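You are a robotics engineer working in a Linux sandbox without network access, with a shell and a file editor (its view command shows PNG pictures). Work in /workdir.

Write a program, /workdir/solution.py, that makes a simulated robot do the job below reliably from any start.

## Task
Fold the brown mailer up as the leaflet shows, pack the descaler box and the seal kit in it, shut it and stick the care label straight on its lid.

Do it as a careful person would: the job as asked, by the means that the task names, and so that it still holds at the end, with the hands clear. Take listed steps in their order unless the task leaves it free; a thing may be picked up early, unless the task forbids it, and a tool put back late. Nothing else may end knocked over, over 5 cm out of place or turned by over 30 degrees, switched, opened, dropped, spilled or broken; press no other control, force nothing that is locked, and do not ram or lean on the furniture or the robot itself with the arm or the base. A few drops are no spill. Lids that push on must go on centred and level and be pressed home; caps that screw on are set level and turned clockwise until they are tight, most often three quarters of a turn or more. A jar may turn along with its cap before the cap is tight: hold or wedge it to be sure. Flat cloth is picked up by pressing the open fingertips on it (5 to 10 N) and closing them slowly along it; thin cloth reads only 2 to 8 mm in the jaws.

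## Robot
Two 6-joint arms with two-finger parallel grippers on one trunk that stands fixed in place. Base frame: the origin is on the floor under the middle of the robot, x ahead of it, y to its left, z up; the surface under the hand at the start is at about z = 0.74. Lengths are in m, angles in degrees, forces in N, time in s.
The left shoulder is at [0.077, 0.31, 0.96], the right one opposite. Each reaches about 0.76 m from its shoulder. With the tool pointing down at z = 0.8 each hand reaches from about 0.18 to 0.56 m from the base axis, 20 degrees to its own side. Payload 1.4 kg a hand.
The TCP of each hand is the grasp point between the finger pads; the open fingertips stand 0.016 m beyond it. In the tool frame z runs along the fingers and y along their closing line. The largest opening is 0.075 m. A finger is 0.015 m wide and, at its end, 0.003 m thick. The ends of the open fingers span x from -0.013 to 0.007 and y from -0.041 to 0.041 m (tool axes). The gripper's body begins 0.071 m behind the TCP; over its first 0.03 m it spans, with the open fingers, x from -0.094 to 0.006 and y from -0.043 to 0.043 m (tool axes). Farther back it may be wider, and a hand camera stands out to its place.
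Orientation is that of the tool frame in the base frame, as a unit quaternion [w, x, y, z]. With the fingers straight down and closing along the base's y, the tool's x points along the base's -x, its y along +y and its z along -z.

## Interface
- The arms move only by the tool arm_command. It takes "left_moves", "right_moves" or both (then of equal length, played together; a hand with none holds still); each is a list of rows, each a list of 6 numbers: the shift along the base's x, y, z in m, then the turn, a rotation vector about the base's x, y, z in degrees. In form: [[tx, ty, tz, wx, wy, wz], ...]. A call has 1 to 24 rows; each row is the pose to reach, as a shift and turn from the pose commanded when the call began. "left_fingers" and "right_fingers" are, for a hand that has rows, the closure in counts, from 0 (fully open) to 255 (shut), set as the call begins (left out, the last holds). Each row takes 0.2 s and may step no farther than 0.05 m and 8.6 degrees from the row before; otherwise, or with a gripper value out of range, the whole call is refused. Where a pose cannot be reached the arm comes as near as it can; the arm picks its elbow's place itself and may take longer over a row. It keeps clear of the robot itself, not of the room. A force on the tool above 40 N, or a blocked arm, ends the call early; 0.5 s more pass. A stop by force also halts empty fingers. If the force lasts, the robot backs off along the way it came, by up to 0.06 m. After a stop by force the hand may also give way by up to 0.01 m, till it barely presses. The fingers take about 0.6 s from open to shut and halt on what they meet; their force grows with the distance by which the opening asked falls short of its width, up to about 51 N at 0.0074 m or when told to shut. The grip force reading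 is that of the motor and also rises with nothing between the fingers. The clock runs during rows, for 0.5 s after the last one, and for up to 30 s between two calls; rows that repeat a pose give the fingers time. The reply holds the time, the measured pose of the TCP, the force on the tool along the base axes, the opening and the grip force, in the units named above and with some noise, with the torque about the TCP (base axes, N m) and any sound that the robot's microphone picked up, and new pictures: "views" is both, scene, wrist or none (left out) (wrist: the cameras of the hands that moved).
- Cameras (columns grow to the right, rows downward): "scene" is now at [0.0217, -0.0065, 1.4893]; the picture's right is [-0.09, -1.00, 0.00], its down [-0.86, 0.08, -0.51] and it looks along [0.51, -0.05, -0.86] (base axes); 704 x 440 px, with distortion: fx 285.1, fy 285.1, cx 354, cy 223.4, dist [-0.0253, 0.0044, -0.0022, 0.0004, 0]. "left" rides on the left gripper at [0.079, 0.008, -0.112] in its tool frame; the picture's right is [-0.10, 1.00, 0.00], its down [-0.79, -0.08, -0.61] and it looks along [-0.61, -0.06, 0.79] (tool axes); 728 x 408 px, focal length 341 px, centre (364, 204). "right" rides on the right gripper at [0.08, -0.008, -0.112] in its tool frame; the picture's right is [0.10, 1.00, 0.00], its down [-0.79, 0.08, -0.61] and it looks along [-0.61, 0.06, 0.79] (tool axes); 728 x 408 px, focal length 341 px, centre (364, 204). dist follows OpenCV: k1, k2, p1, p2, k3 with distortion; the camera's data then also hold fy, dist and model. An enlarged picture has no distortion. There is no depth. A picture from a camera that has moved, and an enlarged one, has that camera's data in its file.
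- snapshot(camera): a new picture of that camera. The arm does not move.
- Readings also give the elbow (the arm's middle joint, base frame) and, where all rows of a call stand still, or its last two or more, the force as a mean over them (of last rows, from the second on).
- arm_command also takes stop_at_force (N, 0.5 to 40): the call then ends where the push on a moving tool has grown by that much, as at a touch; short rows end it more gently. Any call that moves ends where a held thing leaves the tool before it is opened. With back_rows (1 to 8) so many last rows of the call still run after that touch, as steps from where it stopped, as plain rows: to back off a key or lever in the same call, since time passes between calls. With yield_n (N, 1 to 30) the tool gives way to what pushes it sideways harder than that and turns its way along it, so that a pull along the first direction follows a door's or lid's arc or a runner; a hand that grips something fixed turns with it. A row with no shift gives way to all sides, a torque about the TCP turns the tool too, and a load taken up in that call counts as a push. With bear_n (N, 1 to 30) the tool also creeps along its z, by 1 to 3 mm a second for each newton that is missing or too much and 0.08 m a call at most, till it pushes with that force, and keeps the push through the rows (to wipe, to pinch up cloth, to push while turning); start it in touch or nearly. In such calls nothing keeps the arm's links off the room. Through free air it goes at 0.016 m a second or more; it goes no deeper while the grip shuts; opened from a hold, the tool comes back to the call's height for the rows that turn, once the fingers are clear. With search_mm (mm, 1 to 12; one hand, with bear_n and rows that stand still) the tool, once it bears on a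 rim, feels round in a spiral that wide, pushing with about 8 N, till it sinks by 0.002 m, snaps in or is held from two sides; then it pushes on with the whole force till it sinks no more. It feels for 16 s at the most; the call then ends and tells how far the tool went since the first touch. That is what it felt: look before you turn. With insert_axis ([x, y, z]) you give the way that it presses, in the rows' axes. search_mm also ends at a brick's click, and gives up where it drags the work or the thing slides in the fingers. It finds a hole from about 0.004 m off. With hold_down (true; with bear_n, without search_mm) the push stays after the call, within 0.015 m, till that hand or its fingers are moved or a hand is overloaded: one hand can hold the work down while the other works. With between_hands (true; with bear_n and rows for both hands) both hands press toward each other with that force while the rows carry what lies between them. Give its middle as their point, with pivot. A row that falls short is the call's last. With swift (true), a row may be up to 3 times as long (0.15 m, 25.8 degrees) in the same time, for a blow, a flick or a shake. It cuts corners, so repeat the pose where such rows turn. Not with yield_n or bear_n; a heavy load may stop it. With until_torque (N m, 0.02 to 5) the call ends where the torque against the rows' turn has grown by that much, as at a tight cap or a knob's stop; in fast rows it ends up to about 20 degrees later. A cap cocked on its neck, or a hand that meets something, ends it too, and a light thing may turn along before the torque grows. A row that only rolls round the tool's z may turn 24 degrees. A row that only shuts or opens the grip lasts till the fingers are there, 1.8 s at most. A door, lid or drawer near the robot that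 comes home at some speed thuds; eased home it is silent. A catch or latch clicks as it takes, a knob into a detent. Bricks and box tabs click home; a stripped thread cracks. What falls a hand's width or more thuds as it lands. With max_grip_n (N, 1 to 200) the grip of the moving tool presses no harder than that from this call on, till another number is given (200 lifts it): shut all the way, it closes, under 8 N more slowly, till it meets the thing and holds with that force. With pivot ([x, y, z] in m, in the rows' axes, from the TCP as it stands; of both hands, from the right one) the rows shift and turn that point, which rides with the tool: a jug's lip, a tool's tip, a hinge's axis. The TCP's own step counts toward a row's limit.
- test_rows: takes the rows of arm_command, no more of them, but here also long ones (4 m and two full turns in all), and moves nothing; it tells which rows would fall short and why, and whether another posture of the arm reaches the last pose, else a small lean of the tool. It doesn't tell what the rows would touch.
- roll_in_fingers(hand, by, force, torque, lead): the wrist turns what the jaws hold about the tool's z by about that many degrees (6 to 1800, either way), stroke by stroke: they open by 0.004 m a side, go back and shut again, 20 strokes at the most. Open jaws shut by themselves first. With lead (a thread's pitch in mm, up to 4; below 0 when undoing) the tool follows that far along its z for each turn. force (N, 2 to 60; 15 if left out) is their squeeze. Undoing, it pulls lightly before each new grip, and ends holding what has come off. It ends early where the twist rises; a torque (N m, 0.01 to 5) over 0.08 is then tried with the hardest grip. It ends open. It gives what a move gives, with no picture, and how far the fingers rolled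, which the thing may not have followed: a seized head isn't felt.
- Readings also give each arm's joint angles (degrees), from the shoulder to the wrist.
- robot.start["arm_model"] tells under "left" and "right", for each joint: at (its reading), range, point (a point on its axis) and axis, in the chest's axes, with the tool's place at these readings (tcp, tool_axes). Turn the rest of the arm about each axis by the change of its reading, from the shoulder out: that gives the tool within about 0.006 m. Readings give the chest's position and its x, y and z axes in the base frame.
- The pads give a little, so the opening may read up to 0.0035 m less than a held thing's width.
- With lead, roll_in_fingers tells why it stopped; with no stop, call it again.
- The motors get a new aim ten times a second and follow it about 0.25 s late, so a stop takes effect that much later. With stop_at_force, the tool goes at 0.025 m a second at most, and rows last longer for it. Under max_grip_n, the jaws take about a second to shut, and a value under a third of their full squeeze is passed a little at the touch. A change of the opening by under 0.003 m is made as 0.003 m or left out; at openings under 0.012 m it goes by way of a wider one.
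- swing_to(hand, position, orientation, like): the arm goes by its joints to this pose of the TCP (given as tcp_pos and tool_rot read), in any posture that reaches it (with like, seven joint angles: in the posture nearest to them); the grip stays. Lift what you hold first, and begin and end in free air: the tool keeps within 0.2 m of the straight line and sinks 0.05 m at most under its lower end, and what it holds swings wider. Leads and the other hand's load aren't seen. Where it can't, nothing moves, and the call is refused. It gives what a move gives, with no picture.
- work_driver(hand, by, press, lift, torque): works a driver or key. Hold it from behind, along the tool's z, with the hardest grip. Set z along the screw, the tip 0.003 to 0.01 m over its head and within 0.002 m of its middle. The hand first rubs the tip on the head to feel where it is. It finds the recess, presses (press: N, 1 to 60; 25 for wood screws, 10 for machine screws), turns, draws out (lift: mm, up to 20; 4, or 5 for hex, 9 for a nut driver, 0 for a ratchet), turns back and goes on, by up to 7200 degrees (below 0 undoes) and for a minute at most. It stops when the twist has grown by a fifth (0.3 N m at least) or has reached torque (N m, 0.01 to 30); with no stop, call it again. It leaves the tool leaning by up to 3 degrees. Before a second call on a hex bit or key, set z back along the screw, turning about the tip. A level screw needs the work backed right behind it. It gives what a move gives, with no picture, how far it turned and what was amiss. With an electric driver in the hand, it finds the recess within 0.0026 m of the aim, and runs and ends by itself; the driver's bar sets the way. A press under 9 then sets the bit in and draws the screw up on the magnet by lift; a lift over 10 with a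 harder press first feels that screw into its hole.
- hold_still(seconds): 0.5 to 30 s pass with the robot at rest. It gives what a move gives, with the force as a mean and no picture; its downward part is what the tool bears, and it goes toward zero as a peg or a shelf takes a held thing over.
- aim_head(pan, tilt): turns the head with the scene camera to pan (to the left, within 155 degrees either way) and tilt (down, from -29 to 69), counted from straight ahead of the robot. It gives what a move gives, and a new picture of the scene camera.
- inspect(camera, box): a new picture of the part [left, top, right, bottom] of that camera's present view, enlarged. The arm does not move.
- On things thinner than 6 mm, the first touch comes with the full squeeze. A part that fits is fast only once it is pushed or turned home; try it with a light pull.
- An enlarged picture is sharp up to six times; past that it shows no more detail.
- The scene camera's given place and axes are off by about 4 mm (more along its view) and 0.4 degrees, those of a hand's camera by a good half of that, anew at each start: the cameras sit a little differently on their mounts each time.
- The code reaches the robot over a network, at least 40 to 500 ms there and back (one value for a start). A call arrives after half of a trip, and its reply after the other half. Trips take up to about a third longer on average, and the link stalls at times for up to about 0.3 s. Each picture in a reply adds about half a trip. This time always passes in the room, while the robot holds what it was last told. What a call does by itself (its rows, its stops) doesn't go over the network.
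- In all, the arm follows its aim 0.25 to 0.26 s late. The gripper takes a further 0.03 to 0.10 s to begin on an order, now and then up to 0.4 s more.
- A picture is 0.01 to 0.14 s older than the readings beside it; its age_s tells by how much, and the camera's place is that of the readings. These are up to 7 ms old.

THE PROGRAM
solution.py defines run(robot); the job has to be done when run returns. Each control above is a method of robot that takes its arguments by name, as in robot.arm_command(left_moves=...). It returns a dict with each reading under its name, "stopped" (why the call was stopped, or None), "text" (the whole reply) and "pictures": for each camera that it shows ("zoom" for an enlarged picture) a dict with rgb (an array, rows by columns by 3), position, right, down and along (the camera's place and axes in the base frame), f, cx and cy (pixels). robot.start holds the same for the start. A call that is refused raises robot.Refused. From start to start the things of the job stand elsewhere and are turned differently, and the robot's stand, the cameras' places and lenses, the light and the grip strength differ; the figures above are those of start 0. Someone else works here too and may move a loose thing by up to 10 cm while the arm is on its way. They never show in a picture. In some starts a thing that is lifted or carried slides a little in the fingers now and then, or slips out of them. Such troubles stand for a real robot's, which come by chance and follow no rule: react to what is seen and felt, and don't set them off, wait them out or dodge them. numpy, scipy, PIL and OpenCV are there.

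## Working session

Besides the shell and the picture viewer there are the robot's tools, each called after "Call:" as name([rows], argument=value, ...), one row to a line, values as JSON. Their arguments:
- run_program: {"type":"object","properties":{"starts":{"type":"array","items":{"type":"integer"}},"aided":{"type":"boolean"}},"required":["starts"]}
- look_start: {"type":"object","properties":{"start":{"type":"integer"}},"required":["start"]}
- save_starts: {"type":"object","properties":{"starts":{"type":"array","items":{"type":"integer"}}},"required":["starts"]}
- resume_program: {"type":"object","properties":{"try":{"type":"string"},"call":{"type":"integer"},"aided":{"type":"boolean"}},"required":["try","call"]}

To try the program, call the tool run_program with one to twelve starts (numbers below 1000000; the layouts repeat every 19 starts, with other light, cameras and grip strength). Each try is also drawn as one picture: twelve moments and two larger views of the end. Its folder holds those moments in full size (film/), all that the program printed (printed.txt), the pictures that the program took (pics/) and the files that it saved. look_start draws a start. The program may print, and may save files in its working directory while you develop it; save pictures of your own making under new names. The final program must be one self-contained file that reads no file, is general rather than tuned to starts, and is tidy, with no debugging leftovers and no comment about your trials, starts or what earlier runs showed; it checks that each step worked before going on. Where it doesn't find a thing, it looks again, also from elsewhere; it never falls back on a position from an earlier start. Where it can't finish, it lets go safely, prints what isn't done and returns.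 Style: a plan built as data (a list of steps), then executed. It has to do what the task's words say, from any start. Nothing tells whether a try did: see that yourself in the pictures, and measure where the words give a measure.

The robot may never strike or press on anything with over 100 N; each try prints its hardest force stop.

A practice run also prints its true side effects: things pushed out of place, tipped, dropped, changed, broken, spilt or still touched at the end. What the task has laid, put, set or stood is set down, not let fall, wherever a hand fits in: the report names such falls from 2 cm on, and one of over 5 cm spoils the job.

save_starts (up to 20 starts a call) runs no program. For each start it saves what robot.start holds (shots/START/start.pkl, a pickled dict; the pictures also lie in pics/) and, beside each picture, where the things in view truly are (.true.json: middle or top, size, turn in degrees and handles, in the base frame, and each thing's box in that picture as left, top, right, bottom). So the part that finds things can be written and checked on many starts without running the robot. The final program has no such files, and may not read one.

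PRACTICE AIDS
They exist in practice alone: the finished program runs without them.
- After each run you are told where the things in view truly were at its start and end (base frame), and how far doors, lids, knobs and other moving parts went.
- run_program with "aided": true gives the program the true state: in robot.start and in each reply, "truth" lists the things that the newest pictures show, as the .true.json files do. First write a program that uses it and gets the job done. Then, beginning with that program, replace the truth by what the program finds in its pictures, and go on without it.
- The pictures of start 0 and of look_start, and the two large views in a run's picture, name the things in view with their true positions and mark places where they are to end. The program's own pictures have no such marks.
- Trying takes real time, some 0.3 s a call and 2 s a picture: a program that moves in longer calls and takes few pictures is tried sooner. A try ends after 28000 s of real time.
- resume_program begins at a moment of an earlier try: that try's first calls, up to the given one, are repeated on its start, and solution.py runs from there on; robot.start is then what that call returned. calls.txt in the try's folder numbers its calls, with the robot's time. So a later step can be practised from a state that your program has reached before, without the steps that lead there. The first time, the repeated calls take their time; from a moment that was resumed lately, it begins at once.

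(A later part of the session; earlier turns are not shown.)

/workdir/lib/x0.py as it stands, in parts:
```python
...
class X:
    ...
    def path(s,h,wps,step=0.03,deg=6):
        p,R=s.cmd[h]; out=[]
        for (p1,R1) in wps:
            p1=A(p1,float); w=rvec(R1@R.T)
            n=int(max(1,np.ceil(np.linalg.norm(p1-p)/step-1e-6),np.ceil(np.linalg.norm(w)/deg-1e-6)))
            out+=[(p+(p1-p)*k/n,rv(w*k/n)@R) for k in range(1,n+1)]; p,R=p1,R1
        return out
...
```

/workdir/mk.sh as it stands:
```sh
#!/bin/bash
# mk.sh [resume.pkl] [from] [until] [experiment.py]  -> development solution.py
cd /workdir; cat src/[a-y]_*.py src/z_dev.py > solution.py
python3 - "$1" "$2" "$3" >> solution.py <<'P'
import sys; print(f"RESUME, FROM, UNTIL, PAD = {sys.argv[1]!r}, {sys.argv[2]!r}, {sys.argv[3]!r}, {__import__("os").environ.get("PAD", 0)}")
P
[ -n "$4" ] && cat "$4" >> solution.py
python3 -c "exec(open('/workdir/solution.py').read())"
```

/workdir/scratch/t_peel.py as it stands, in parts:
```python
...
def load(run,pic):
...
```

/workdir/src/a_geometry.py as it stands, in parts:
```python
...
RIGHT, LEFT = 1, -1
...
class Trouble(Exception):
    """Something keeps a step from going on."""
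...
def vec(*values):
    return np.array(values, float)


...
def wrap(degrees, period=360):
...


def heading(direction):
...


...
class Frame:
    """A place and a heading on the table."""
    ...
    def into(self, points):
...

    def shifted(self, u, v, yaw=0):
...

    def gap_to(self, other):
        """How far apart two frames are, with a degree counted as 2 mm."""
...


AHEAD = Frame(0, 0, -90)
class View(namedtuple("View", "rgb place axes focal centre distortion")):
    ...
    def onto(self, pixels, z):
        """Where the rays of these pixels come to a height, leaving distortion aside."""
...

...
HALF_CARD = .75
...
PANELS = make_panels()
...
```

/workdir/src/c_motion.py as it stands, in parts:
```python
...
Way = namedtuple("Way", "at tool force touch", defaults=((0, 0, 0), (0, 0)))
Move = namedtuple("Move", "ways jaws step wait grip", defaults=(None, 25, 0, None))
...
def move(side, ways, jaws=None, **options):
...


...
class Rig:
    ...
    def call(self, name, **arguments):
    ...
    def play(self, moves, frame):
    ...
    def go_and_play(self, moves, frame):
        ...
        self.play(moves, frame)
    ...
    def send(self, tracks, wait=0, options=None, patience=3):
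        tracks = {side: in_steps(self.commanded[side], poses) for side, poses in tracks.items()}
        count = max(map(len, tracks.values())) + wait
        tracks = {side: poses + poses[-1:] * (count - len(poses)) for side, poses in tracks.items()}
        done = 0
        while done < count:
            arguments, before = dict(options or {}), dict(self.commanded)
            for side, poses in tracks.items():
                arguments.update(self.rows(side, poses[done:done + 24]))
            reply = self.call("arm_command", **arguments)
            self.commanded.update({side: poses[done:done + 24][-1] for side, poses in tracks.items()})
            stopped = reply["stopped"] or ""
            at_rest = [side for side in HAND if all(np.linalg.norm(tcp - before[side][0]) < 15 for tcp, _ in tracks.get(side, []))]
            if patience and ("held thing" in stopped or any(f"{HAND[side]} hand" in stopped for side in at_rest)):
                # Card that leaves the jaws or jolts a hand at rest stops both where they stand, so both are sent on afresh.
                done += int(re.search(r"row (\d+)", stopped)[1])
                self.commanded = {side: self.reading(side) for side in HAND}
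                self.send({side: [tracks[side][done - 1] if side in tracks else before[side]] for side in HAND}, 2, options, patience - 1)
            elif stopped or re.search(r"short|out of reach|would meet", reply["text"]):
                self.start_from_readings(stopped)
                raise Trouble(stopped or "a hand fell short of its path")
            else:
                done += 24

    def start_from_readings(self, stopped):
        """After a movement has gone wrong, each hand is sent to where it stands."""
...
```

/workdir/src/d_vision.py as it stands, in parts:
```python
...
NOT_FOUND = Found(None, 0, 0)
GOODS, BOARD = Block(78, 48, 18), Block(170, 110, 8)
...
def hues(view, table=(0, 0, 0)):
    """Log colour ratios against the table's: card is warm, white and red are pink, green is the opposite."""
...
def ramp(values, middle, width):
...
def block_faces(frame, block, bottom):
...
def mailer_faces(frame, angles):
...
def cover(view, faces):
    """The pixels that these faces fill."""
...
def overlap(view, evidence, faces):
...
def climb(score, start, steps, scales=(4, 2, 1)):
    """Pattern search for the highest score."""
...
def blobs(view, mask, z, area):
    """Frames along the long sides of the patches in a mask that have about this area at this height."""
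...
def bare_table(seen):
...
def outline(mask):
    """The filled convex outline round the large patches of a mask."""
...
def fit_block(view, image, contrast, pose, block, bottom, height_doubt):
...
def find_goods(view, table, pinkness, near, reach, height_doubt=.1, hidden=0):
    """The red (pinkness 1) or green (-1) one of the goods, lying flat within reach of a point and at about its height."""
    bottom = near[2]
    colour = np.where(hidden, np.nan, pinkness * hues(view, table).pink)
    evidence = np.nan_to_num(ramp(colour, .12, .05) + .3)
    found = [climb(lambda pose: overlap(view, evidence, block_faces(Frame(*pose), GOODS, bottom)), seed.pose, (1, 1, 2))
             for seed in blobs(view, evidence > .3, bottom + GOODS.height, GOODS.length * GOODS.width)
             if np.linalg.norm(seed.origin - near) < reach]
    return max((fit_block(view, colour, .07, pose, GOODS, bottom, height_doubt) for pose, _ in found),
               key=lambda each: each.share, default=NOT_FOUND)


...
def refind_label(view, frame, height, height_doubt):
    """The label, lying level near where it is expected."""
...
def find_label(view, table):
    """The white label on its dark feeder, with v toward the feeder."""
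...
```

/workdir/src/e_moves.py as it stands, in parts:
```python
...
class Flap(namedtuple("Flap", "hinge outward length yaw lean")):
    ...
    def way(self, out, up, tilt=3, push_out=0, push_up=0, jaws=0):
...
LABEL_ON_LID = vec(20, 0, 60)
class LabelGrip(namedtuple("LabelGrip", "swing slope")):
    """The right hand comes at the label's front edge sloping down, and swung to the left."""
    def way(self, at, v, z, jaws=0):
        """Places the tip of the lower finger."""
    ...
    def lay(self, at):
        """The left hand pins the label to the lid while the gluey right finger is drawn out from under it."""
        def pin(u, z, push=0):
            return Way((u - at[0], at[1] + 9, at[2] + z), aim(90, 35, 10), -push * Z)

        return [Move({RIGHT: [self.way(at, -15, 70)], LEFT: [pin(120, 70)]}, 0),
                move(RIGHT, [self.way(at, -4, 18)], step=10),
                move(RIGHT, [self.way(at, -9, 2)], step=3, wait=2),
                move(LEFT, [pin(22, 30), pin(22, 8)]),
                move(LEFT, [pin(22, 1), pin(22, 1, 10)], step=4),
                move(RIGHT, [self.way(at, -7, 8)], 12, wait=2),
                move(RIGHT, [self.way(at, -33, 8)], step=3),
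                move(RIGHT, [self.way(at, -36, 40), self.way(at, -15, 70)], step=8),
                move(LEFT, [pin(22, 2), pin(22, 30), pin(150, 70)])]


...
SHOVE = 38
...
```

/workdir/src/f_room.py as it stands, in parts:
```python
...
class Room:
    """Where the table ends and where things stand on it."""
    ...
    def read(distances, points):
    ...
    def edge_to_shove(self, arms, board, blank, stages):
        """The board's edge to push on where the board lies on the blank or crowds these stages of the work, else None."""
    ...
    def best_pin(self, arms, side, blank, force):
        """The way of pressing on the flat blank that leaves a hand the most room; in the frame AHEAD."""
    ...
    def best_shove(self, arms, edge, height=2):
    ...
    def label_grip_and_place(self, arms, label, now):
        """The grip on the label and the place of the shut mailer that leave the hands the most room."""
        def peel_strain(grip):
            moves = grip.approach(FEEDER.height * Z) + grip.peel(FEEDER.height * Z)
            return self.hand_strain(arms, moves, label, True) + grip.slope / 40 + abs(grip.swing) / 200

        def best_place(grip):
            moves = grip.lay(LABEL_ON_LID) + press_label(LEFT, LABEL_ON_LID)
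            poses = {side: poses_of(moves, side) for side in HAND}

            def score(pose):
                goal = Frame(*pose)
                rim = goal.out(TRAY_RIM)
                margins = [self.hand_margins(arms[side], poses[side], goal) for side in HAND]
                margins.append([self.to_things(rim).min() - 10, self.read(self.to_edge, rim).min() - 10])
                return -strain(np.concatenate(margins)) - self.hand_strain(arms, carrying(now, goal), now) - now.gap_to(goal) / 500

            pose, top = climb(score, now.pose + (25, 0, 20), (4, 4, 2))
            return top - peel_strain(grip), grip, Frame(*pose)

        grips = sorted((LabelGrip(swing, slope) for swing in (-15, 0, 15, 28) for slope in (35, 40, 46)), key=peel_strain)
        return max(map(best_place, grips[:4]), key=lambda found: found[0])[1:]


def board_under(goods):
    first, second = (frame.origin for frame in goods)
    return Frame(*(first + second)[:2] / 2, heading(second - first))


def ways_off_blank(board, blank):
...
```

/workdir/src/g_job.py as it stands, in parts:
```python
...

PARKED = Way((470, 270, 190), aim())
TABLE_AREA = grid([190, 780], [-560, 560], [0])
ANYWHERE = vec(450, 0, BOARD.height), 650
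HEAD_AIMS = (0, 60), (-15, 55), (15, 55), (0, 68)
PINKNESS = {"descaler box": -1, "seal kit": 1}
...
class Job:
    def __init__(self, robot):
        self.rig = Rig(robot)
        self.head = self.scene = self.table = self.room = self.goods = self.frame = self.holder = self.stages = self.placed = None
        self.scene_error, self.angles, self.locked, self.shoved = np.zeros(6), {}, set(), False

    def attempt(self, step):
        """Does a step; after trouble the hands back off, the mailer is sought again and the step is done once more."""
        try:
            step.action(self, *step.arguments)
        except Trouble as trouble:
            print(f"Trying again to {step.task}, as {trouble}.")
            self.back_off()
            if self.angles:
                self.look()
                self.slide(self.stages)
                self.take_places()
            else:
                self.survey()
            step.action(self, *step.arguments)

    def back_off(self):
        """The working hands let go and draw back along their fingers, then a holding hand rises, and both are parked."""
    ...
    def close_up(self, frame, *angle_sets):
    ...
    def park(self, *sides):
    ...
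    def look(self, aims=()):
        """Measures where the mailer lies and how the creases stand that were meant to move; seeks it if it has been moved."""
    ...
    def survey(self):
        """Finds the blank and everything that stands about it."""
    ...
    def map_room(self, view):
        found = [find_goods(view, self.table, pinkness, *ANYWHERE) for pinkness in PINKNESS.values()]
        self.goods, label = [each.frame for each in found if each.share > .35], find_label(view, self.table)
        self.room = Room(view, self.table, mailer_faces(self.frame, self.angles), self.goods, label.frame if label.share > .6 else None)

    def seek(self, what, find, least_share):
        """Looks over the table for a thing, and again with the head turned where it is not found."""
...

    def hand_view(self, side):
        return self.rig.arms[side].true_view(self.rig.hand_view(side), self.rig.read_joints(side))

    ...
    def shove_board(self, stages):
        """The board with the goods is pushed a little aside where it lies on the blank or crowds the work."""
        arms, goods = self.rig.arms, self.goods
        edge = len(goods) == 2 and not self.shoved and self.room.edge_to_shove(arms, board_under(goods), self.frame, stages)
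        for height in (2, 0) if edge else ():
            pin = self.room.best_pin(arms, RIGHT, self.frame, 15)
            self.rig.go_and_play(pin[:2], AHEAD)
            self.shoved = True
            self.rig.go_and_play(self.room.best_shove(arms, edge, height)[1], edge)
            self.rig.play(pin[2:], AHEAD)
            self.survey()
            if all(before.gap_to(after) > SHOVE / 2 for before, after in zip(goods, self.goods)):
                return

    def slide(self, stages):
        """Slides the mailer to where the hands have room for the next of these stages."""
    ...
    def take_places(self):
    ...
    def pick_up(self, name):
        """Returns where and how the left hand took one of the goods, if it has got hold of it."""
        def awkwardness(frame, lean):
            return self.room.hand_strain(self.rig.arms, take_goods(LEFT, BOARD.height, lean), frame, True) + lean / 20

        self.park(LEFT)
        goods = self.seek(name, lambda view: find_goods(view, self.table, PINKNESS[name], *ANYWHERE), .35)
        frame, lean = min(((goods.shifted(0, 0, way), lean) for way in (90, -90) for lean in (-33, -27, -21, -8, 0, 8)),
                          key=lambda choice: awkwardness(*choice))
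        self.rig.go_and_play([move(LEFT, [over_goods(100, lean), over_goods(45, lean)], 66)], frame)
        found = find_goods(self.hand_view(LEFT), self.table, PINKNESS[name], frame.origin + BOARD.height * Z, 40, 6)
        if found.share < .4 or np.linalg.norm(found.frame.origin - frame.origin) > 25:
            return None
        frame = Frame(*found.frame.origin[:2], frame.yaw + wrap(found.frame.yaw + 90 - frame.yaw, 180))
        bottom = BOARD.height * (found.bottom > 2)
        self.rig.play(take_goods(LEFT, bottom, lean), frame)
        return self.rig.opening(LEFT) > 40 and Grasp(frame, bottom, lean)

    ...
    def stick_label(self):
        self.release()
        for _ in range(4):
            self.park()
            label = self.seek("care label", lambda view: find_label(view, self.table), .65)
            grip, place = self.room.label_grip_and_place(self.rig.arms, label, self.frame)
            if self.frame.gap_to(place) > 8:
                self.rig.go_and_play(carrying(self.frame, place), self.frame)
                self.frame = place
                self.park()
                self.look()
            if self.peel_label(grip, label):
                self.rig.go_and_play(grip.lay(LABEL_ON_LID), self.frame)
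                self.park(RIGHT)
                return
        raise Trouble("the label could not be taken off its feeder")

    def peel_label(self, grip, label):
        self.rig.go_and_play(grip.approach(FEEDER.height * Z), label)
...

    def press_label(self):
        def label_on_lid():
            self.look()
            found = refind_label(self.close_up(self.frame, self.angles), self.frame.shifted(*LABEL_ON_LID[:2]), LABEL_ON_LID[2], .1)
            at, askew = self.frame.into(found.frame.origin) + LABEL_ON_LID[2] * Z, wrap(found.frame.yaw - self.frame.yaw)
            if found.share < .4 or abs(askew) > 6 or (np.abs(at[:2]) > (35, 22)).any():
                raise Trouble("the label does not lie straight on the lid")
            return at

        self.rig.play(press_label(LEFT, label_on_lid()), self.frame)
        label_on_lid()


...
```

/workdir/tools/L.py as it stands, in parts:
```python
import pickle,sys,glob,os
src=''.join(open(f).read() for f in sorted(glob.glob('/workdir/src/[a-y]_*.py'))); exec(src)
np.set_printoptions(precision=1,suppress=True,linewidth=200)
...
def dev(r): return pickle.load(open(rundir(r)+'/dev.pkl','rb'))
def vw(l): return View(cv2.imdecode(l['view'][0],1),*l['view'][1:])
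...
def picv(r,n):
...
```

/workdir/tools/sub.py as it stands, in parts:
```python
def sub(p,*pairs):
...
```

```bash
cd /workdir; sed -n 1,125p src/a_geometry.py; grep -h "box \[" runs/09[4-7]*/printed.txt | sed 's/.*care/care/' | cut -c1-60
```

```text
"""Folds a card mailer with two arms, packs it, shuts it and sticks a label on its lid.

Lengths are in mm, with z counted from the table top, and angles in degrees.
The mailer's frame has u along its length to the right and v toward its lid.
"""
import re
from collections import namedtuple
from contextlib import suppress
from copy import copy
from itertools import islice

import cv2
import numpy as np
from scipy.ndimage import distance_transform_edt, map_coordinates
from scipy.optimize import least_squares
from scipy.spatial.transform import Rotation

RIGHT, LEFT = 1, -1
HAND = {RIGHT: "right", LEFT: "left"}


class Trouble(Exception):
    """Something keeps a step from going on."""


class OutOfReach(Trouble):
    """A movement was not begun, since a hand cannot reach all of it."""


# ---------------------------------------------------------------- geometry

def vec(*values):
    return np.array(values, float)


X, Y, Z = np.eye(3)
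TABLE_TOP = vec(0, 0, 740)


def sin(degrees):
    return np.sin(np.radians(degrees))


def cos(degrees):
    return np.cos(np.radians(degrees))


def wrap(degrees, period=360):
    return (degrees + period / 2) % period - period / 2


def heading(direction):
    return np.degrees(np.arctan2(direction[..., 1], direction[..., 0]))


def turn(axis, degrees):
    """Rotation matrix about a unit axis, or a stack of them for an array of angles."""
    cross = np.array([[0, -axis[2], axis[1]], [axis[2], 0, -axis[0]], [-axis[1], axis[0], 0]])
    angle = np.radians(degrees)[..., None, None]
    return np.eye(3) + np.sin(angle) * cross + (1 - np.cos(angle)) * (cross @ cross)


def from_rotvec(degrees):
    return Rotation.from_rotvec(np.radians(degrees)).as_matrix()


def to_rotvec(matrix):
    return np.degrees(Rotation.from_matrix(matrix).as_rotvec())


def apply(matrices, vectors):
    return (matrices @ vectors[..., None])[..., 0]


def grid(*axes):
    return np.stack(np.meshgrid(*axes, indexing="ij"), -1).reshape(-1, len(axes)).astype(float)


def edge_blends(faces, spacing):
    """Weights that turn the corners of polygons into evenly spaced points on their edges, and the edges' directions."""
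    ends = np.cumsum([len(face) for face in faces])
    corners, following = np.concatenate(faces), np.arange(ends[-1]) + 1
    following[ends - 1] = np.r_[0, ends[:-1]]
    edges = corners[following] - corners
    lengths = np.linalg.norm(edges, axis=1)
    counts = np.int32(lengths / spacing) * (lengths > 2 * spacing)
    edge = np.repeat(np.arange(len(corners)), counts)
    share = np.concatenate([(np.arange(count) + .5) / max(count, 1) for count in counts])[:, None]
    unit = np.eye(len(corners))
    return unit[edge] * (1 - share) + unit[following[edge]] * share, edges[edge] / lengths[edge, None]


def rectangle(length, width, z=0):
    return vec((-1, -1, 1), (1, -1, 1), (1, 1, 1), (-1, 1, 1)) * (length / 2, width / 2, z)


class Frame:
    """A place and a heading on the table."""

    def __init__(self, x, y, yaw):
        self.pose = vec(x, y, wrap(yaw))
        self.origin, self.yaw, self.axes = vec(x, y, 0), wrap(yaw), turn(Z, yaw)

    def out(self, points):
        return self.origin + np.asarray(points) @ self.axes.T

    def into(self, points):
        return (np.asarray(points) - self.origin) @ self.axes

    def shifted(self, u, v, yaw=0):
        return Frame(*self.out((u, v, 0))[:2], self.yaw + yaw)

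    def gap_to(self, other):
        """How far apart two frames are, with a degree counted as 2 mm."""
        return max(np.linalg.norm(self.origin - other.origin), 2 * abs(wrap(self.yaw - other.yaw)))


AHEAD = Frame(0, 0, -90)


class View(namedtuple("View", "rgb place axes focal centre distortion")):
    """A picture with the camera that took it."""

    @classmethod
    def of(cls, picture):
  #48 descaler box [-11.  29.   0.] near 131 in clear the bo
  #501 descaler box [ 39. -16.   0.] near 69 in stick the la
care [19.  2. 58.] y0 t3 llw=98 riw=85 rwt=95 rlw=98
  #50 descaler box [-1. 27. -1.] near 73 in clear the board 
  #479 descaler box [ 36. -10.   0.] near 63 in stick the la
care [19. -4. 58.] y-4 t3 llw=98 rlw=98 rwt=95 riw=85
  #444 descaler box [29. 48.  0.] near 63 in stick the label
care [20.  2. 58.] y0 t3 rlw=96 llw=98 lwt=96 liw=84
  #427 descaler box [26. 40.  0.] near 65 in stick the label
  #449 descaler box [-22.  14.   0.] near 67 in stick the la
care [ 437. -156.  177.] y84 t99 rwt=95 riw=85 lwt=94 liw=85
care [339. 146.  75.] y6 t0 rwt=8 riw=8 lwt=5 liw=6
  #47 descaler box [11. 26. -2.] near 46 in clear the board 
  #423 descaler box [36.  5.  0.] near 67 in stick the label
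care [25.  4. 59.] y0 t3 llw=94 rwt=94 riw=86 rlw=94
  #479 descaler box [ 37. -10.   0.] near 63 in stick the la
care [20. -3. 58.] y-4 t3 llw=98 rlw=98 rwt=95 riw=85
  #391 descaler box [-6. 22.  0.] near 113 in turn the right
  #433 descaler box [9. 4. 0.] near 65 in stick the label on
care [14.  2. 58.] y-1 t3 rwt=94 riw=85 llw=98 lwt=95 liw=84
care [270. 103.  75.] y26 t0 
  #46 descaler box [ 2. 30. -2.] near 53 in clear the board 
  #418 descaler box [32. -9.  0.] near 69 in stick the label
care [23.  1. 59.] y-1 t3 llw=96 rlw=96
  #47 descaler box [ 5. 23. -1.] near 74 in clear the board 
  #435 descaler box [ 48. -13.   0.] near 67 in stick the la
care [24. -0. 58.] y-1 t3 llw=99 riw=85 rlw=99 rwt=95
  #425 descaler box [24.  8.  0.] near 64 in stick the label
care [19. -1. 58.] y0 t3 rlw=98 lwt=95 liw=84 llw=97
  #495 descaler box [27. -8.  0.] near 71 in stick the label
care [23.  4. 58.] y0 t3 rlw=96 riw=86 llw=96 lwt=95 liw=84
  #427 descaler box [27. 50.  0.] near 66 in stick the label
care [23.  5. 58.] y1 t3 llw=98 rlw=98
  #47 descaler box [-22.  17.  -2.] near 53 in clear the boa
care [420. -27.  75.] y39 t0 rlw=-8
  #48 descaler box [-9. 29.  0.] near 74 in clear the board 
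  #519 descaler box [19.  2.  0.] near 69 in stick the label
care [19.  4. 58.] y0 t3 rwt=95 riw=84 lwt=96 rlw=98 liw=84 
  #381 descaler box [-10.  39.   0.] near 105 in turn the ri
  #432 descaler box [ 50. -19.   0.] near 65 in stick the la
care [19. -1. 58.] y0 t3 rlw=98 llw=98
  #415 descaler box [53. -1.  0.] near 64 in stick the label
care [19.  2. 59.] y0 t3 rlw=97 llw=97
  #440 descaler box [ 50. -17.   0.] near 63 in stick the la
care [19.  3. 59.] y-1 t3 llw=98 lwt=95 liw=84 rwt=94 riw=86
  #50 descaler box [-3. 23.  0.] near 76 in clear the board 
  #64 descaler box [ 11. -22.  -1.] near 187 in slide the bl
  #465 descaler box [ 51. -20.   0.] near 62 in stick the la
care [19.  1. 58.] y-1 t3 llw=98 rlw=97
  #469 descaler box [30. 21.  0.] near 67 in stick the label
care [20.  3. 59.] y-1 t3 rwt=95 riw=85 lwt=95 liw=84 rlw=99
  #334 descaler box [ 1. -9.  0.] near 49 in pack the seal k
  #411 descaler box [13. 38.  0.] near 63 in stick the label
care [19.  4. 58.] y-1 t3 llw=98 lwt=95 liw=84 rlw=98
  #47 descaler box [-25.  20.  -2.] near 54 in clear the boa
  #435 descaler box [37.  3.  0.] near 64 in stick the label
care [19.  3. 58.] y2 t3 llw=98 lwt=95 liw=84 rwt=94 riw=85 
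```

```bash
cd /workdir; cat > scratch/ed1.py <<'E'
exec(open('tools/sub.py').read())
sub('d_vision.py',
('''    found = [climb(lambda pose: overlap(view, evidence, block_faces(Frame(*pose), GOODS, bottom)), seed.pose, (1, 1, 2))
             for seed in blobs(view, evidence > .3, bottom + GOODS.height, GOODS.length * GOODS.width)
             if np.linalg.norm(seed.origin - near) < reach]
    return max((fit_block(view, colour, .07, pose, GOODS, bottom, height_doubt) for pose, _ in found),
               key=lambda each: each.share, default=NOT_FOUND)
''','''
    def fitted(seed):
        pose, top = climb(lambda pose: overlap(view, evidence, block_faces(Frame(*pose), GOODS, bottom)), seed.pose, (1, 1, 2))
        fill = top / max((cover(view, block_faces(Frame(*pose), GOODS, bottom)) * ~np.isnan(colour)).sum(), 1)
        found = fit_block(view, colour, .07, pose, GOODS, bottom, height_doubt)
        return found._replace(share=min(found.share, fill))

    seeds = blobs(view, evidence > .3, bottom + GOODS.height, GOODS.length * GOODS.width)
    return max((fitted(seed) for seed in seeds if np.linalg.norm(seed.origin - near) < reach),
               key=lambda each: each.share, default=NOT_FOUND)


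def find_goods_on_table(view, table, pinkness):
    return find_goods(view, table, pinkness, vec(450, 0, BOARD.height), 650, hidden=1 - outline(bare_table(hues(view, table))))
'''))
sub('c_motion.py',
('''            reply = self.call("arm_command", **arguments)
''','''            try:
                reply = self.call("arm_command", **arguments)
            except Trouble:
                # A refused call may have been broken off on its way.
                self.call("hold_still", seconds=.5)
                self.start_from_readings("")
                raise
'''))
sub('g_job.py',
('''ANYWHERE = vec(450, 0, BOARD.height), 650
''',''),
('''        self.head = self.scene = self.table = self.room = self.goods = self.frame = self.holder = self.stages = self.placed = None
        self.scene_error, self.angles, self.locked, self.shoved = np.zeros(6), {}, set(), False
''','''        self.head = self.scene = self.table = self.room = self.board = self.frame = self.holder = self.stages = self.placed = None
        self.scene_error, self.angles, self.locked = np.zeros(6), {}, set()
'''),
('''        """Does a step; after trouble the hands back off, the mailer is sought again and the step is done once more."""
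        try:
            step.action(self, *step.arguments)
        except Trouble as trouble:
            print(f"Trying again to {step.task}, as {trouble}.")
            self.back_off()
            if self.angles:
                self.look()
                self.slide(self.stages)
                self.take_places()
            else:
                self.survey()
            step.action(self, *step.arguments)
''','''        """Does a step, and after trouble begins it afresh."""
        for failures in range(TRIES):
            try:
                if failures:
                    self.begin_afresh()
                return step.action(self, *step.arguments)
            except Trouble as trouble:
                if failures == TRIES - 1:
                    raise
                print(f"Trying again to {step.task}, as {trouble}.")

    def begin_afresh(self):
        self.back_off()
        if self.angles:
            self.look()
            self.slide(self.stages)
            self.take_places()
        else:
            self.survey()
'''),
('''PARKED = Way(''','''TRIES = 3
PARKED = Way('''),
('''        found = [find_goods(view, self.table, pinkness, *ANYWHERE) for pinkness in PINKNESS.values()]
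        self.goods, label = [each.frame for each in found if each.share > .35], find_label(view, self.table)
        self.room = Room(view, self.table, mailer_faces(self.frame, self.angles), self.goods, label.frame if label.share > .6 else None)
''','''        found = [find_goods_on_table(view, self.table, pinkness) for pinkness in PINKNESS.values()]
        goods, label = [each.frame for each in found if each.share > .42], find_label(view, self.table)
        self.room = Room(view, self.table, mailer_faces(self.frame, self.angles), goods, label.frame if label.share > .6 else None)
'''),
('''    def hand_view(self, side):
''','''    def seek_goods(self, name):
        return self.seek(name, lambda view: find_goods_on_table(view, self.table, PINKNESS[name]), .42)

    def hand_view(self, side):
'''),
('''        arms, goods = self.rig.arms, self.goods
        edge = len(goods) == 2 and not self.shoved and self.room.edge_to_shove(arms, board_under(goods), self.frame, stages)
        for height in (2, 0) if edge else ():
            pin = self.room.best_pin(arms, RIGHT, self.frame, 15)
            self.rig.go_and_play(pin[:2], AHEAD)
            self.shoved = True
            self.rig.go_and_play(self.room.best_shove(arms, edge, height)[1], edge)
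            self.rig.play(pin[2:], AHEAD)
            self.survey()
            if all(before.gap_to(after) > SHOVE / 2 for before, after in zip(goods, self.goods)):
                return
''','''        def shoved():
            board = board_under([self.seek_goods(name) for name in PINKNESS])
            self.board = self.board or board
            return not board or np.linalg.norm(board.origin - self.board.origin) > SHOVE / 2

        arms = self.rig.arms
        if shoved() or not (edge := self.room.edge_to_shove(arms, self.board, self.frame, stages)):
            return
        for height in (2, 0):
            pin = self.room.best_pin(arms, RIGHT, self.frame, 15)
            self.rig.go_and_play(pin[:2], AHEAD)
            self.rig.go_and_play(self.room.best_shove(arms, edge, height)[1], edge)
            self.rig.play(pin[2:], AHEAD)
            self.survey()
            if shoved():
                return
        raise Trouble("the board does not give way")
'''),
('''        goods = self.seek(name, lambda view: find_goods(view, self.table, PINKNESS[name], *ANYWHERE), .35)
''','''        goods = self.seek_goods(name)
'''),
('''                self.park(RIGHT)
                return
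        raise Trouble("the label could not be taken off its feeder")
''','''                self.park(RIGHT)
                if self.label_on_lid():
                    return
        raise Trouble("the label could not be taken off its feeder")
'''),
('''    def press_label(self):
        def label_on_lid():
            self.look()
            found = refind_label(self.close_up(self.frame, self.angles), self.frame.shifted(*LABEL_ON_LID[:2]), LABEL_ON_LID[2], .1)
            at, askew = self.frame.into(found.frame.origin) + LABEL_ON_LID[2] * Z, wrap(found.frame.yaw - self.frame.yaw)
            if found.share < .4 or abs(askew) > 6 or (np.abs(at[:2]) > (35, 22)).any():
                raise Trouble("the label does not lie straight on the lid")
            return at

        self.rig.play(press_label(LEFT, label_on_lid()), self.frame)
        label_on_lid()
''','''    def label_on_lid(self):
        """How the label lies on the lid, in the mailer's frame, if it does."""
        self.look()
        found = refind_label(self.close_up(self.frame, self.angles), self.frame.shifted(*LABEL_ON_LID[:2]), LABEL_ON_LID[2], .1)
        return found.share > .4 and Frame(*self.frame.into(found.frame.origin)[:2], found.frame.yaw - self.frame.yaw)

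    def press_label(self):
        label = self.label_on_lid()
        if label:
            self.rig.play(press_label(LEFT, label.origin + LABEL_ON_LID[2] * Z), self.frame)
            label = self.label_on_lid()
        if not label or abs(label.yaw) > 6 or (np.abs(label.origin[:2]) > (35, 22)).any():
            raise Trouble("the label does not lie straight on the lid")
'''))
sub('f_room.py',
('''def board_under(goods):
    first, second = (frame.origin for frame in goods)
    return Frame(*(first + second)[:2] / 2, heading(second - first))
''','''def board_under(goods):
    """The board, while the goods still lie side by side on it."""
    first, second = (frame.origin for frame in goods)
    return abs(np.linalg.norm(second - first) - BOARD.length / 2) < 20 and Frame(*(first + second)[:2] / 2, heading(second - first))
'''),
('''        grips = sorted((LabelGrip(swing, slope) for swing in (-15, 0, 15, 28) for slope in (35, 40, 46)), key=peel_strain)
        return max(map(best_place, grips[:4]), key=lambda found: found[0])[1:]
''','''        grips = [min((LabelGrip(swing, slope) for slope in (22, 28, 35, 40, 46)), key=peel_strain) for swing in (-15, 0, 15, 28)]
        return max(map(best_place, grips), key=lambda found: found[0])[1:]
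'''))
sub('e_moves.py',
('''        return [Move({RIGHT: [self.way(at, -15, 70)], LEFT: [pin(120, 70)]}, 0),
                move(RIGHT, [self.way(at, -4, 18)], step=10),
                move(RIGHT, [self.way(at, -9, 2)], step=3, wait=2),
                move(LEFT, [pin(22, 30), pin(22, 8)]),
                move(LEFT, [pin(22, 1), pin(22, 1, 10)], step=4),
                move(RIGHT, [self.way(at, -7, 8)], 12, wait=2),
                move(RIGHT, [self.way(at, -33, 8)], step=3),
                move(RIGHT, [self.way(at, -36, 40), self.way(at, -15, 70)], step=8),
''','''        way = self._replace(slope=max(self.slope, 35)).way
        return [Move({RIGHT: [way(at, -15, 70)], LEFT: [pin(120, 70)]}, 0),
                move(RIGHT, [way(at, -4, 18)], step=10),
                move(RIGHT, [way(at, -9, 2)], step=3, wait=2),
                move(LEFT, [pin(22, 30), pin(22, 8)]),
                move(LEFT, [pin(22, 1), pin(22, 1, 10)], step=4),
                move(RIGHT, [way(at, -7, 8)], 12, wait=2),
                move(RIGHT, [way(at, -33, 8)], step=3),
                move(RIGHT, [way(at, -36, 40), way(at, -15, 70)], step=8),
'''))
E
python3 scratch/ed1.py; PAD=1900 ./mk.sh; cat > scratch/t_g3.py <<'E'
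exec(open('/workdir/tools/L.py').read())
import json
np.set_printoptions(precision=2)
res={'tray':[],'wide':[],'hand':[]}
for d in sorted(glob.glob('/workdir/runs/09[67]_start*/dev.pkl')):
    D=pickle.load(open(d,'rb'))
    for l in D['rooms'][:1]:
        v=vw(l); gs=[]
        for n,p in PINKNESS.items():
            f=find_goods_on_table(v,l['table'],p); gs.append(f.frame)
            if n in l['truth']: res['wide'].append((f.share,np.linalg.norm(f.frame.pose[:2]-np.array(l['truth'][n]['centre'][:2])*1000),np.linalg.norm(gs[0].origin-gs[-1].origin)))
    L=[l for l in D['looks'] if l['step']=='pack the seal kit'][-1:]
    for l in L:
        v=vw(l); F=Frame(*l['out'][0]); A=l['out'][1]; fw=dict(zip(PANELS,mailer_faces(F,A)))['front wall']
        for n,p in PINKNESS.items():
            f=find_goods(v,l['table'],p,F.origin+2*HALF_CARD*Z,70,hidden=cv2.dilate(cover(v,[fw]),np.ones((7,7))))
            res['tray'].append((f.share,*F.into(f.frame.origin)[:2]) if f.frame else (0,0,0))
print(np.array(res['wide']).T); print(np.array(res['tray']).T)
E
python3 scratch/t_g3.py
```

```text
[[ 0.77  0.82  0.66  0.8   0.68  0.57  0.76  0.64  0.62  0.79  0.68  0.72  0.71  0.63  0.82  0.93  0.85  0.84  0.89  0.87  0.71  0.76  0.62  0.61  0.73  0.73  0.75  0.83  0.82  0.83  0.81  0.89]
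 [ 6.19  7.2   4.54  5.03  5.88  4.85  6.85  6.07 12.1   9.98  7.48  8.1   8.18  9.46  5.2   5.6  13.64 15.14 10.79 11.33 13.27 12.6   8.61  8.92  5.83  5.26  1.07  1.43  3.38  3.19  2.76  3.13]
 [ 0.   85.55  0.   84.71  0.   82.52  0.   84.    0.   82.28  0.   83.32  0.   83.15  0.   83.7   0.   82.32  0.   85.65  0.   83.98  0.   84.32  0.   84.71  0.   84.78  0.   83.79  0.   84.  ]]
[[  0.52   0.71   0.74   0.66   0.65   0.71   0.59   0.68   0.67   0.63   0.5    0.58   0.74   0.     0.49   0.56   0.69   0.71   0.73   0.73   0.68   0.55   0.7    0.5    0.5    0.66   0.56   0.69
    0.65   0.72]
 [ 29.31 -25.85  29.77 -28.01  30.08 -25.51  34.37 -26.77  28.97 -27.21  30.67 -28.76  25.87   0.    30.17 -27.28  31.82 -27.97  29.95 -28.65  30.26 -29.3   32.52 -27.93  29.82 -27.32  35.59 -27.25
   31.14 -27.15]
 [  1.58   3.02   4.29   5.18   2.77   4.14   0.12   2.49   3.96   3.42   2.9    3.51   4.46   0.     0.4    2.58   4.23   4.35   4.31   3.43   1.74   3.15   0.57   0.6    1.83   3.46   6.95   5.93
    3.74   4.22]]
```

```bash
cd /workdir; cat > scratch/t_g4.py <<'E'
exec(open('/workdir/tools/L.py').read())
import json
np.set_printoptions(precision=2)
out=[]
for d in sorted(glob.glob('/workdir/runs/09[67]_start*/dev.pkl')):
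    D=pickle.load(open(d,'rb')); r=d.split('/')[3]; rid=r[:3]+'.'+r.split('start')[1]
    L=[l for l in D['looks'] if l['step']=='pack the seal kit']
    if not L: print(r,'none'); continue
    table=L[0]['table']
    pics=sorted(glob.glob(os.path.dirname(d)+'/pics/*_left.png'))[-2:]
    for f,(n,p) in zip(pics,PINKNESS.items()):
        v=picv(rid,int(os.path.basename(f)[:3])); near=v.onto(np.array([[364,250.]]),8)[0]
        g=find_goods(v,table,p,near,150,6); out.append(g.share)
    print(r,len(L),np.array(out[-2:]))
E
python3 scratch/t_g4.py
```

```text
096_start192 1 [-0.21  0.  ]
096_start193 none
096_start195 1 [0 0]
096_start196 1 [0 0]
096_start198 1 [0 0]
096_start199 1 [0 0]
096_start204 1 [0 0]
096_start208 1 [0 0]
097_start209 1 [0 0]
097_start210 1 [0 0]
097_start212 1 [0 0]
097_start216 1 [0.18 0.  ]
097_start220 1 [0 0]
097_start222 1 [0 0]
097_start224 1 [0 0]
097_start227 1 [0 0]
```

```bash
cd /workdir; ls runs/097_start210/pics/*_left.png | tr '\n' ' '; ls runs/099_start1008/pics/*_left.png | tr '\n' ' '; python3 - <<'E'
import pickle
D=pickle.load(open('/workdir/runs/097_start210/dev.pkl','rb'))
print([(l[0],l[1],l[3]) for l in D['log'] if l[2]=='snapshot'][-6:])
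E
```

```text
runs/097_start210/pics/000_left.png runs/097_start210/pics/039_left.png runs/097_start210/pics/042_left.png runs/097_start210/pics/045_left.png runs/097_start210/pics/048_left.png runs/097_start210/pics/108_left.png runs/097_start210/pics/111_left.png runs/097_start210/pics/113_left.png runs/097_start210/pics/115_left.png runs/097_start210/pics/119_left.png runs/097_start210/pics/122_left.png runs/097_start210/pics/125_left.png runs/097_start210/pics/127_left.png runs/097_start210/pics/382_left.png runs/097_start210/pics/399_left.png runs/099_start1008/pics/000_left.png runs/099_start1008/pics/038_left.png runs/099_start1008/pics/041_left.png runs/099_start1008/pics/044_left.png runs/099_start1008/pics/047_left.png runs/099_start1008/pics/112_left.png runs/099_start1008/pics/114_left.png runs/099_start1008/pics/117_left.png runs/099_start1008/pics/119_left.png runs/099_start1008/pics/123_left.png runs/099_start1008/pics/126_left.png runs/099_start1008/pics/129_left.png runs/099_start1008/pics/131_left.png runs/099_start1008/pics/375_left.png runs/099_start1008/pics/391_left.png [(94, 'measure the arms', {'camera': 'left'}), (96, 'measure the arms', {'camera': 'left'}), (330, 'pack the descaler box', {'camera': 'left'}), (346, 'pack the seal kit', {'camera': 'left'}), (442, 'stick the label on the lid', {'camera': 'right'}), (448, 'stick the label on the lid', {'camera': 'right'})]
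```

```bash
cd /workdir; cat > scratch/t_g5.py <<'E'
exec(open('/workdir/tools/L.py').read())
D=dev('97.210'); table=D['looks'][-1]['table']
v=picv('97.210',382); print(v.place, v.axes[:,2], table)
near=v.onto(np.array([[364,250.]]),8)[0]; print(near)
for p in (-1,1):
    seen=hues(v,table); colour=p*seen.pink; ev=ramp(colour,.12,.05)+.3
    print([s.pose for s in blobs(v,ev>.3,26,78*48)], find_goods(v,table,p,near,150,6))
cv2.imwrite('scratch/m.png',np.hstack([v.rgb,picv('97.210',399).rgb])[...,::-1])
E
python3 scratch/t_g5.py; grep -n "PINKNESS = " src/g_job.py
```

```text
[425.5 230.5 106.9] [ 0.9  0.2 -0.4] [ 0.  -0.1  5.3]
[845.  321.3   8. ]
[array([8675.1, 6256.8,  101.2]), array([9874.7,  205.6,  101.2]), array([8795.8, 5605.1,  101.2]), array([10009. , -1010.4,    94.3]), array([9628.2,  867.5,  101.2]), array([9741.1,  276.3,  101.2]), array([8727.7, 5410. ,  101.2]), array([8639.2, 5956.9,   72.4]), array([9668.3,  601. ,   90.8]), array([9490.1, 1413.2,  101.2]), array([8528.1, 6223.1,   90.8]), array([9466.5, 1274.3,  101.2]), array([9308. , 1922.7,  101.2]), array([9294.2, 1841.6,  101.2]), array([8092.4, 7846.5,   94.3]), array([8755.6, 4460.4,   85.5]), array([9112.3, 1967.5,  124.6]), array([9153.2, 1691.3,  101.2]), array([8787. , 3520. ,  110.9]), array([8882.9, 2910.3,  107.8]), array([8672.7, 3361.8,  101.2]), array([8782.1, 2866.7,  119.5]), array([8772.6, 2749.9,  101.2]), array([1782.9, -257.8,  161.9]), array([7271.3, 9180.2,   80.3]), array([748.6, 178. , 165.1]), array([572.7, 454.1,  60.7]), array([548.9, 262.3,  15.1])] Found(frame=None, bottom=0, share=0)
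[array([8118.9, 7361.3,  101.2]), array([7617.7, 8855.6,  101.2]), array([7542.2, 8288.9,  101.2]), array([7287.5, 9566.9,  119.5]), array([1171.4, 1136.4,   49.2]), array([528.4, 340.9,  19.1])] Found(frame=None, bottom=0, share=0)
7:PINKNESS = {"descaler box": -1, "seal kit": 1}
```

View /workdir/scratch/m.png

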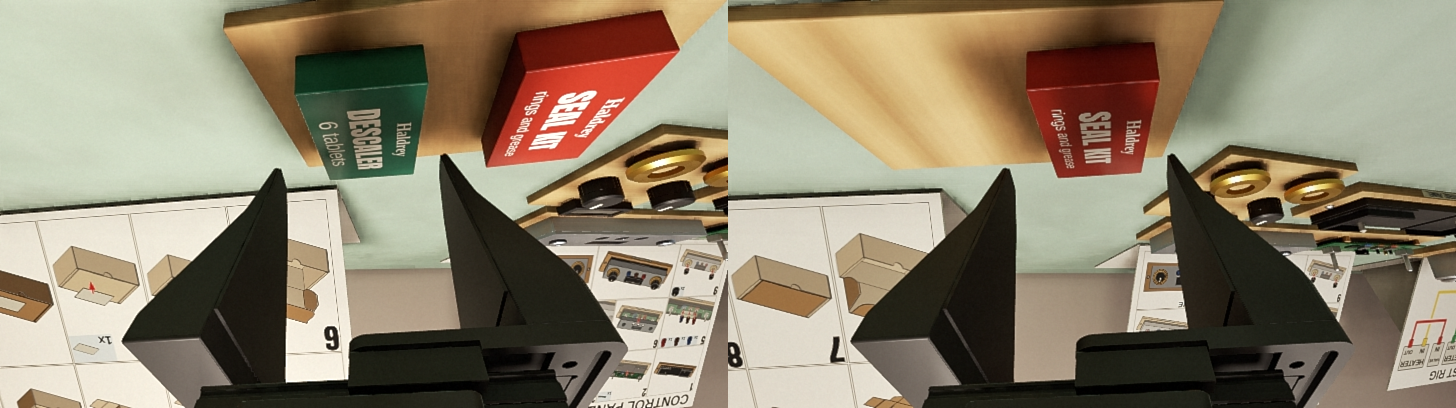

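```bash
cd /workdir; sed -i 's/\[\[364,250.\]\]/[[364,110.]]/; s/near,150,6/near,50,6/' scratch/t_g4.py; python3 scratch/t_g4.py | tr '\n' ' '; PAD=1900 ./mk.sh
```

```text
096_start192 1 [0.71 0.7 ] 096_start193 none 096_start195 1 [0.86 0.85] 096_start196 1 [0.81 0.81] 096_start198 1 [0.77 0.76] 096_start199 1 [0.82 0.84] 096_start204 1 [0.82 0.79] 096_start208 1 [0. 1.] 097_start209 1 [0.88 1.  ] 097_start210 1 [0.84 0.85] 097_start212 1 [0.75 0.69] 097_start216 1 [0.85 0.79] 097_start220 1 [0.82 0.81] 097_start222 1 [0.8  0.97] 097_start224 1 [0.49 0.62] 097_start227 1 [0.   0.91] 
```

```bash
cd /workdir; cat > scratch/t_g6.py <<'E'
exec(open('/workdir/tools/L.py').read().replace("exec(src)","exec(src.replace('return found._replace(share=min(found.share, fill))','LOG.append((found.share,fill)); return found._replace(share=min(found.share, fill))'))"))
np.set_printoptions(precision=2)
for d in sorted(glob.glob('/workdir/runs/09[4-7]_start*/dev.pkl')):
    D=pickle.load(open(d,'rb')); r=d.split('/')[3]; rid=r[:3]+'.'+r.split('start')[1]
    L=[l for l in D['looks'] if l['step']=='pack the seal kit']
    if not L: continue
    table=L[0]['table']; o=[]
    pics=sorted(glob.glob(os.path.dirname(d)+'/pics/*_left.png'))[-2:]
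    for f,(n,p) in zip(pics,PINKNESS.items()):
        LOG=[]
        v=picv(rid,int(os.path.basename(f)[:3])); near=v.onto(np.array([[364,110.]]),8)[0]
        g=find_goods(v,table,p,near,50,6); o+=list(max(LOG,key=min,default=(0,0)))
    print(r,np.array(o),os.path.basename(pics[0]))
E
python3 scratch/t_g6.py
```

```text
094_start10 [0.77 0.93 0.72 1.12] 459_left.png
094_start11 [0.84 0.84 0.83 1.22] 435_left.png
094_start12 [0.88 0.83 0.84 1.01] 392_left.png
094_start2 [0.67 0.88 0.72 1.11] 377_left.png
094_start4 [0.68 0.8  0.65 1.  ] 379_left.png
096_start192 [0.71 0.99 0.7  1.11] 380_left.png
096_start195 [0.88 0.86 0.85 0.98] 371_left.png
096_start196 [0.81 0.92 0.81 1.12] 391_left.png
096_start198 [0.77 0.89 0.76 1.06] 380_left.png
096_start199 [0.82 0.93 0.84 1.17] 430_left.png
096_start204 [0.82 0.92 0.79 1.18] 375_left.png
096_start208 [0.   0.   1.   1.23] 400_left.png
097_start209 [0.88 0.93 1.   1.11] 469_left.png
097_start210 [0.88 0.84 0.85 1.06] 382_left.png
097_start212 [0.75 0.9  0.69 1.09] 368_left.png
097_start216 [0.85 0.9  0.79 1.09] 388_left.png
097_start220 [0.82 0.85 0.81 1.11] 417_left.png
097_start222 [0.91 0.8  0.97 1.01] 424_left.png
097_start224 [0.49 0.9  0.62 1.21] 359_left.png
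097_start227 [0.   0.   0.91 0.99] 392_left.png
```

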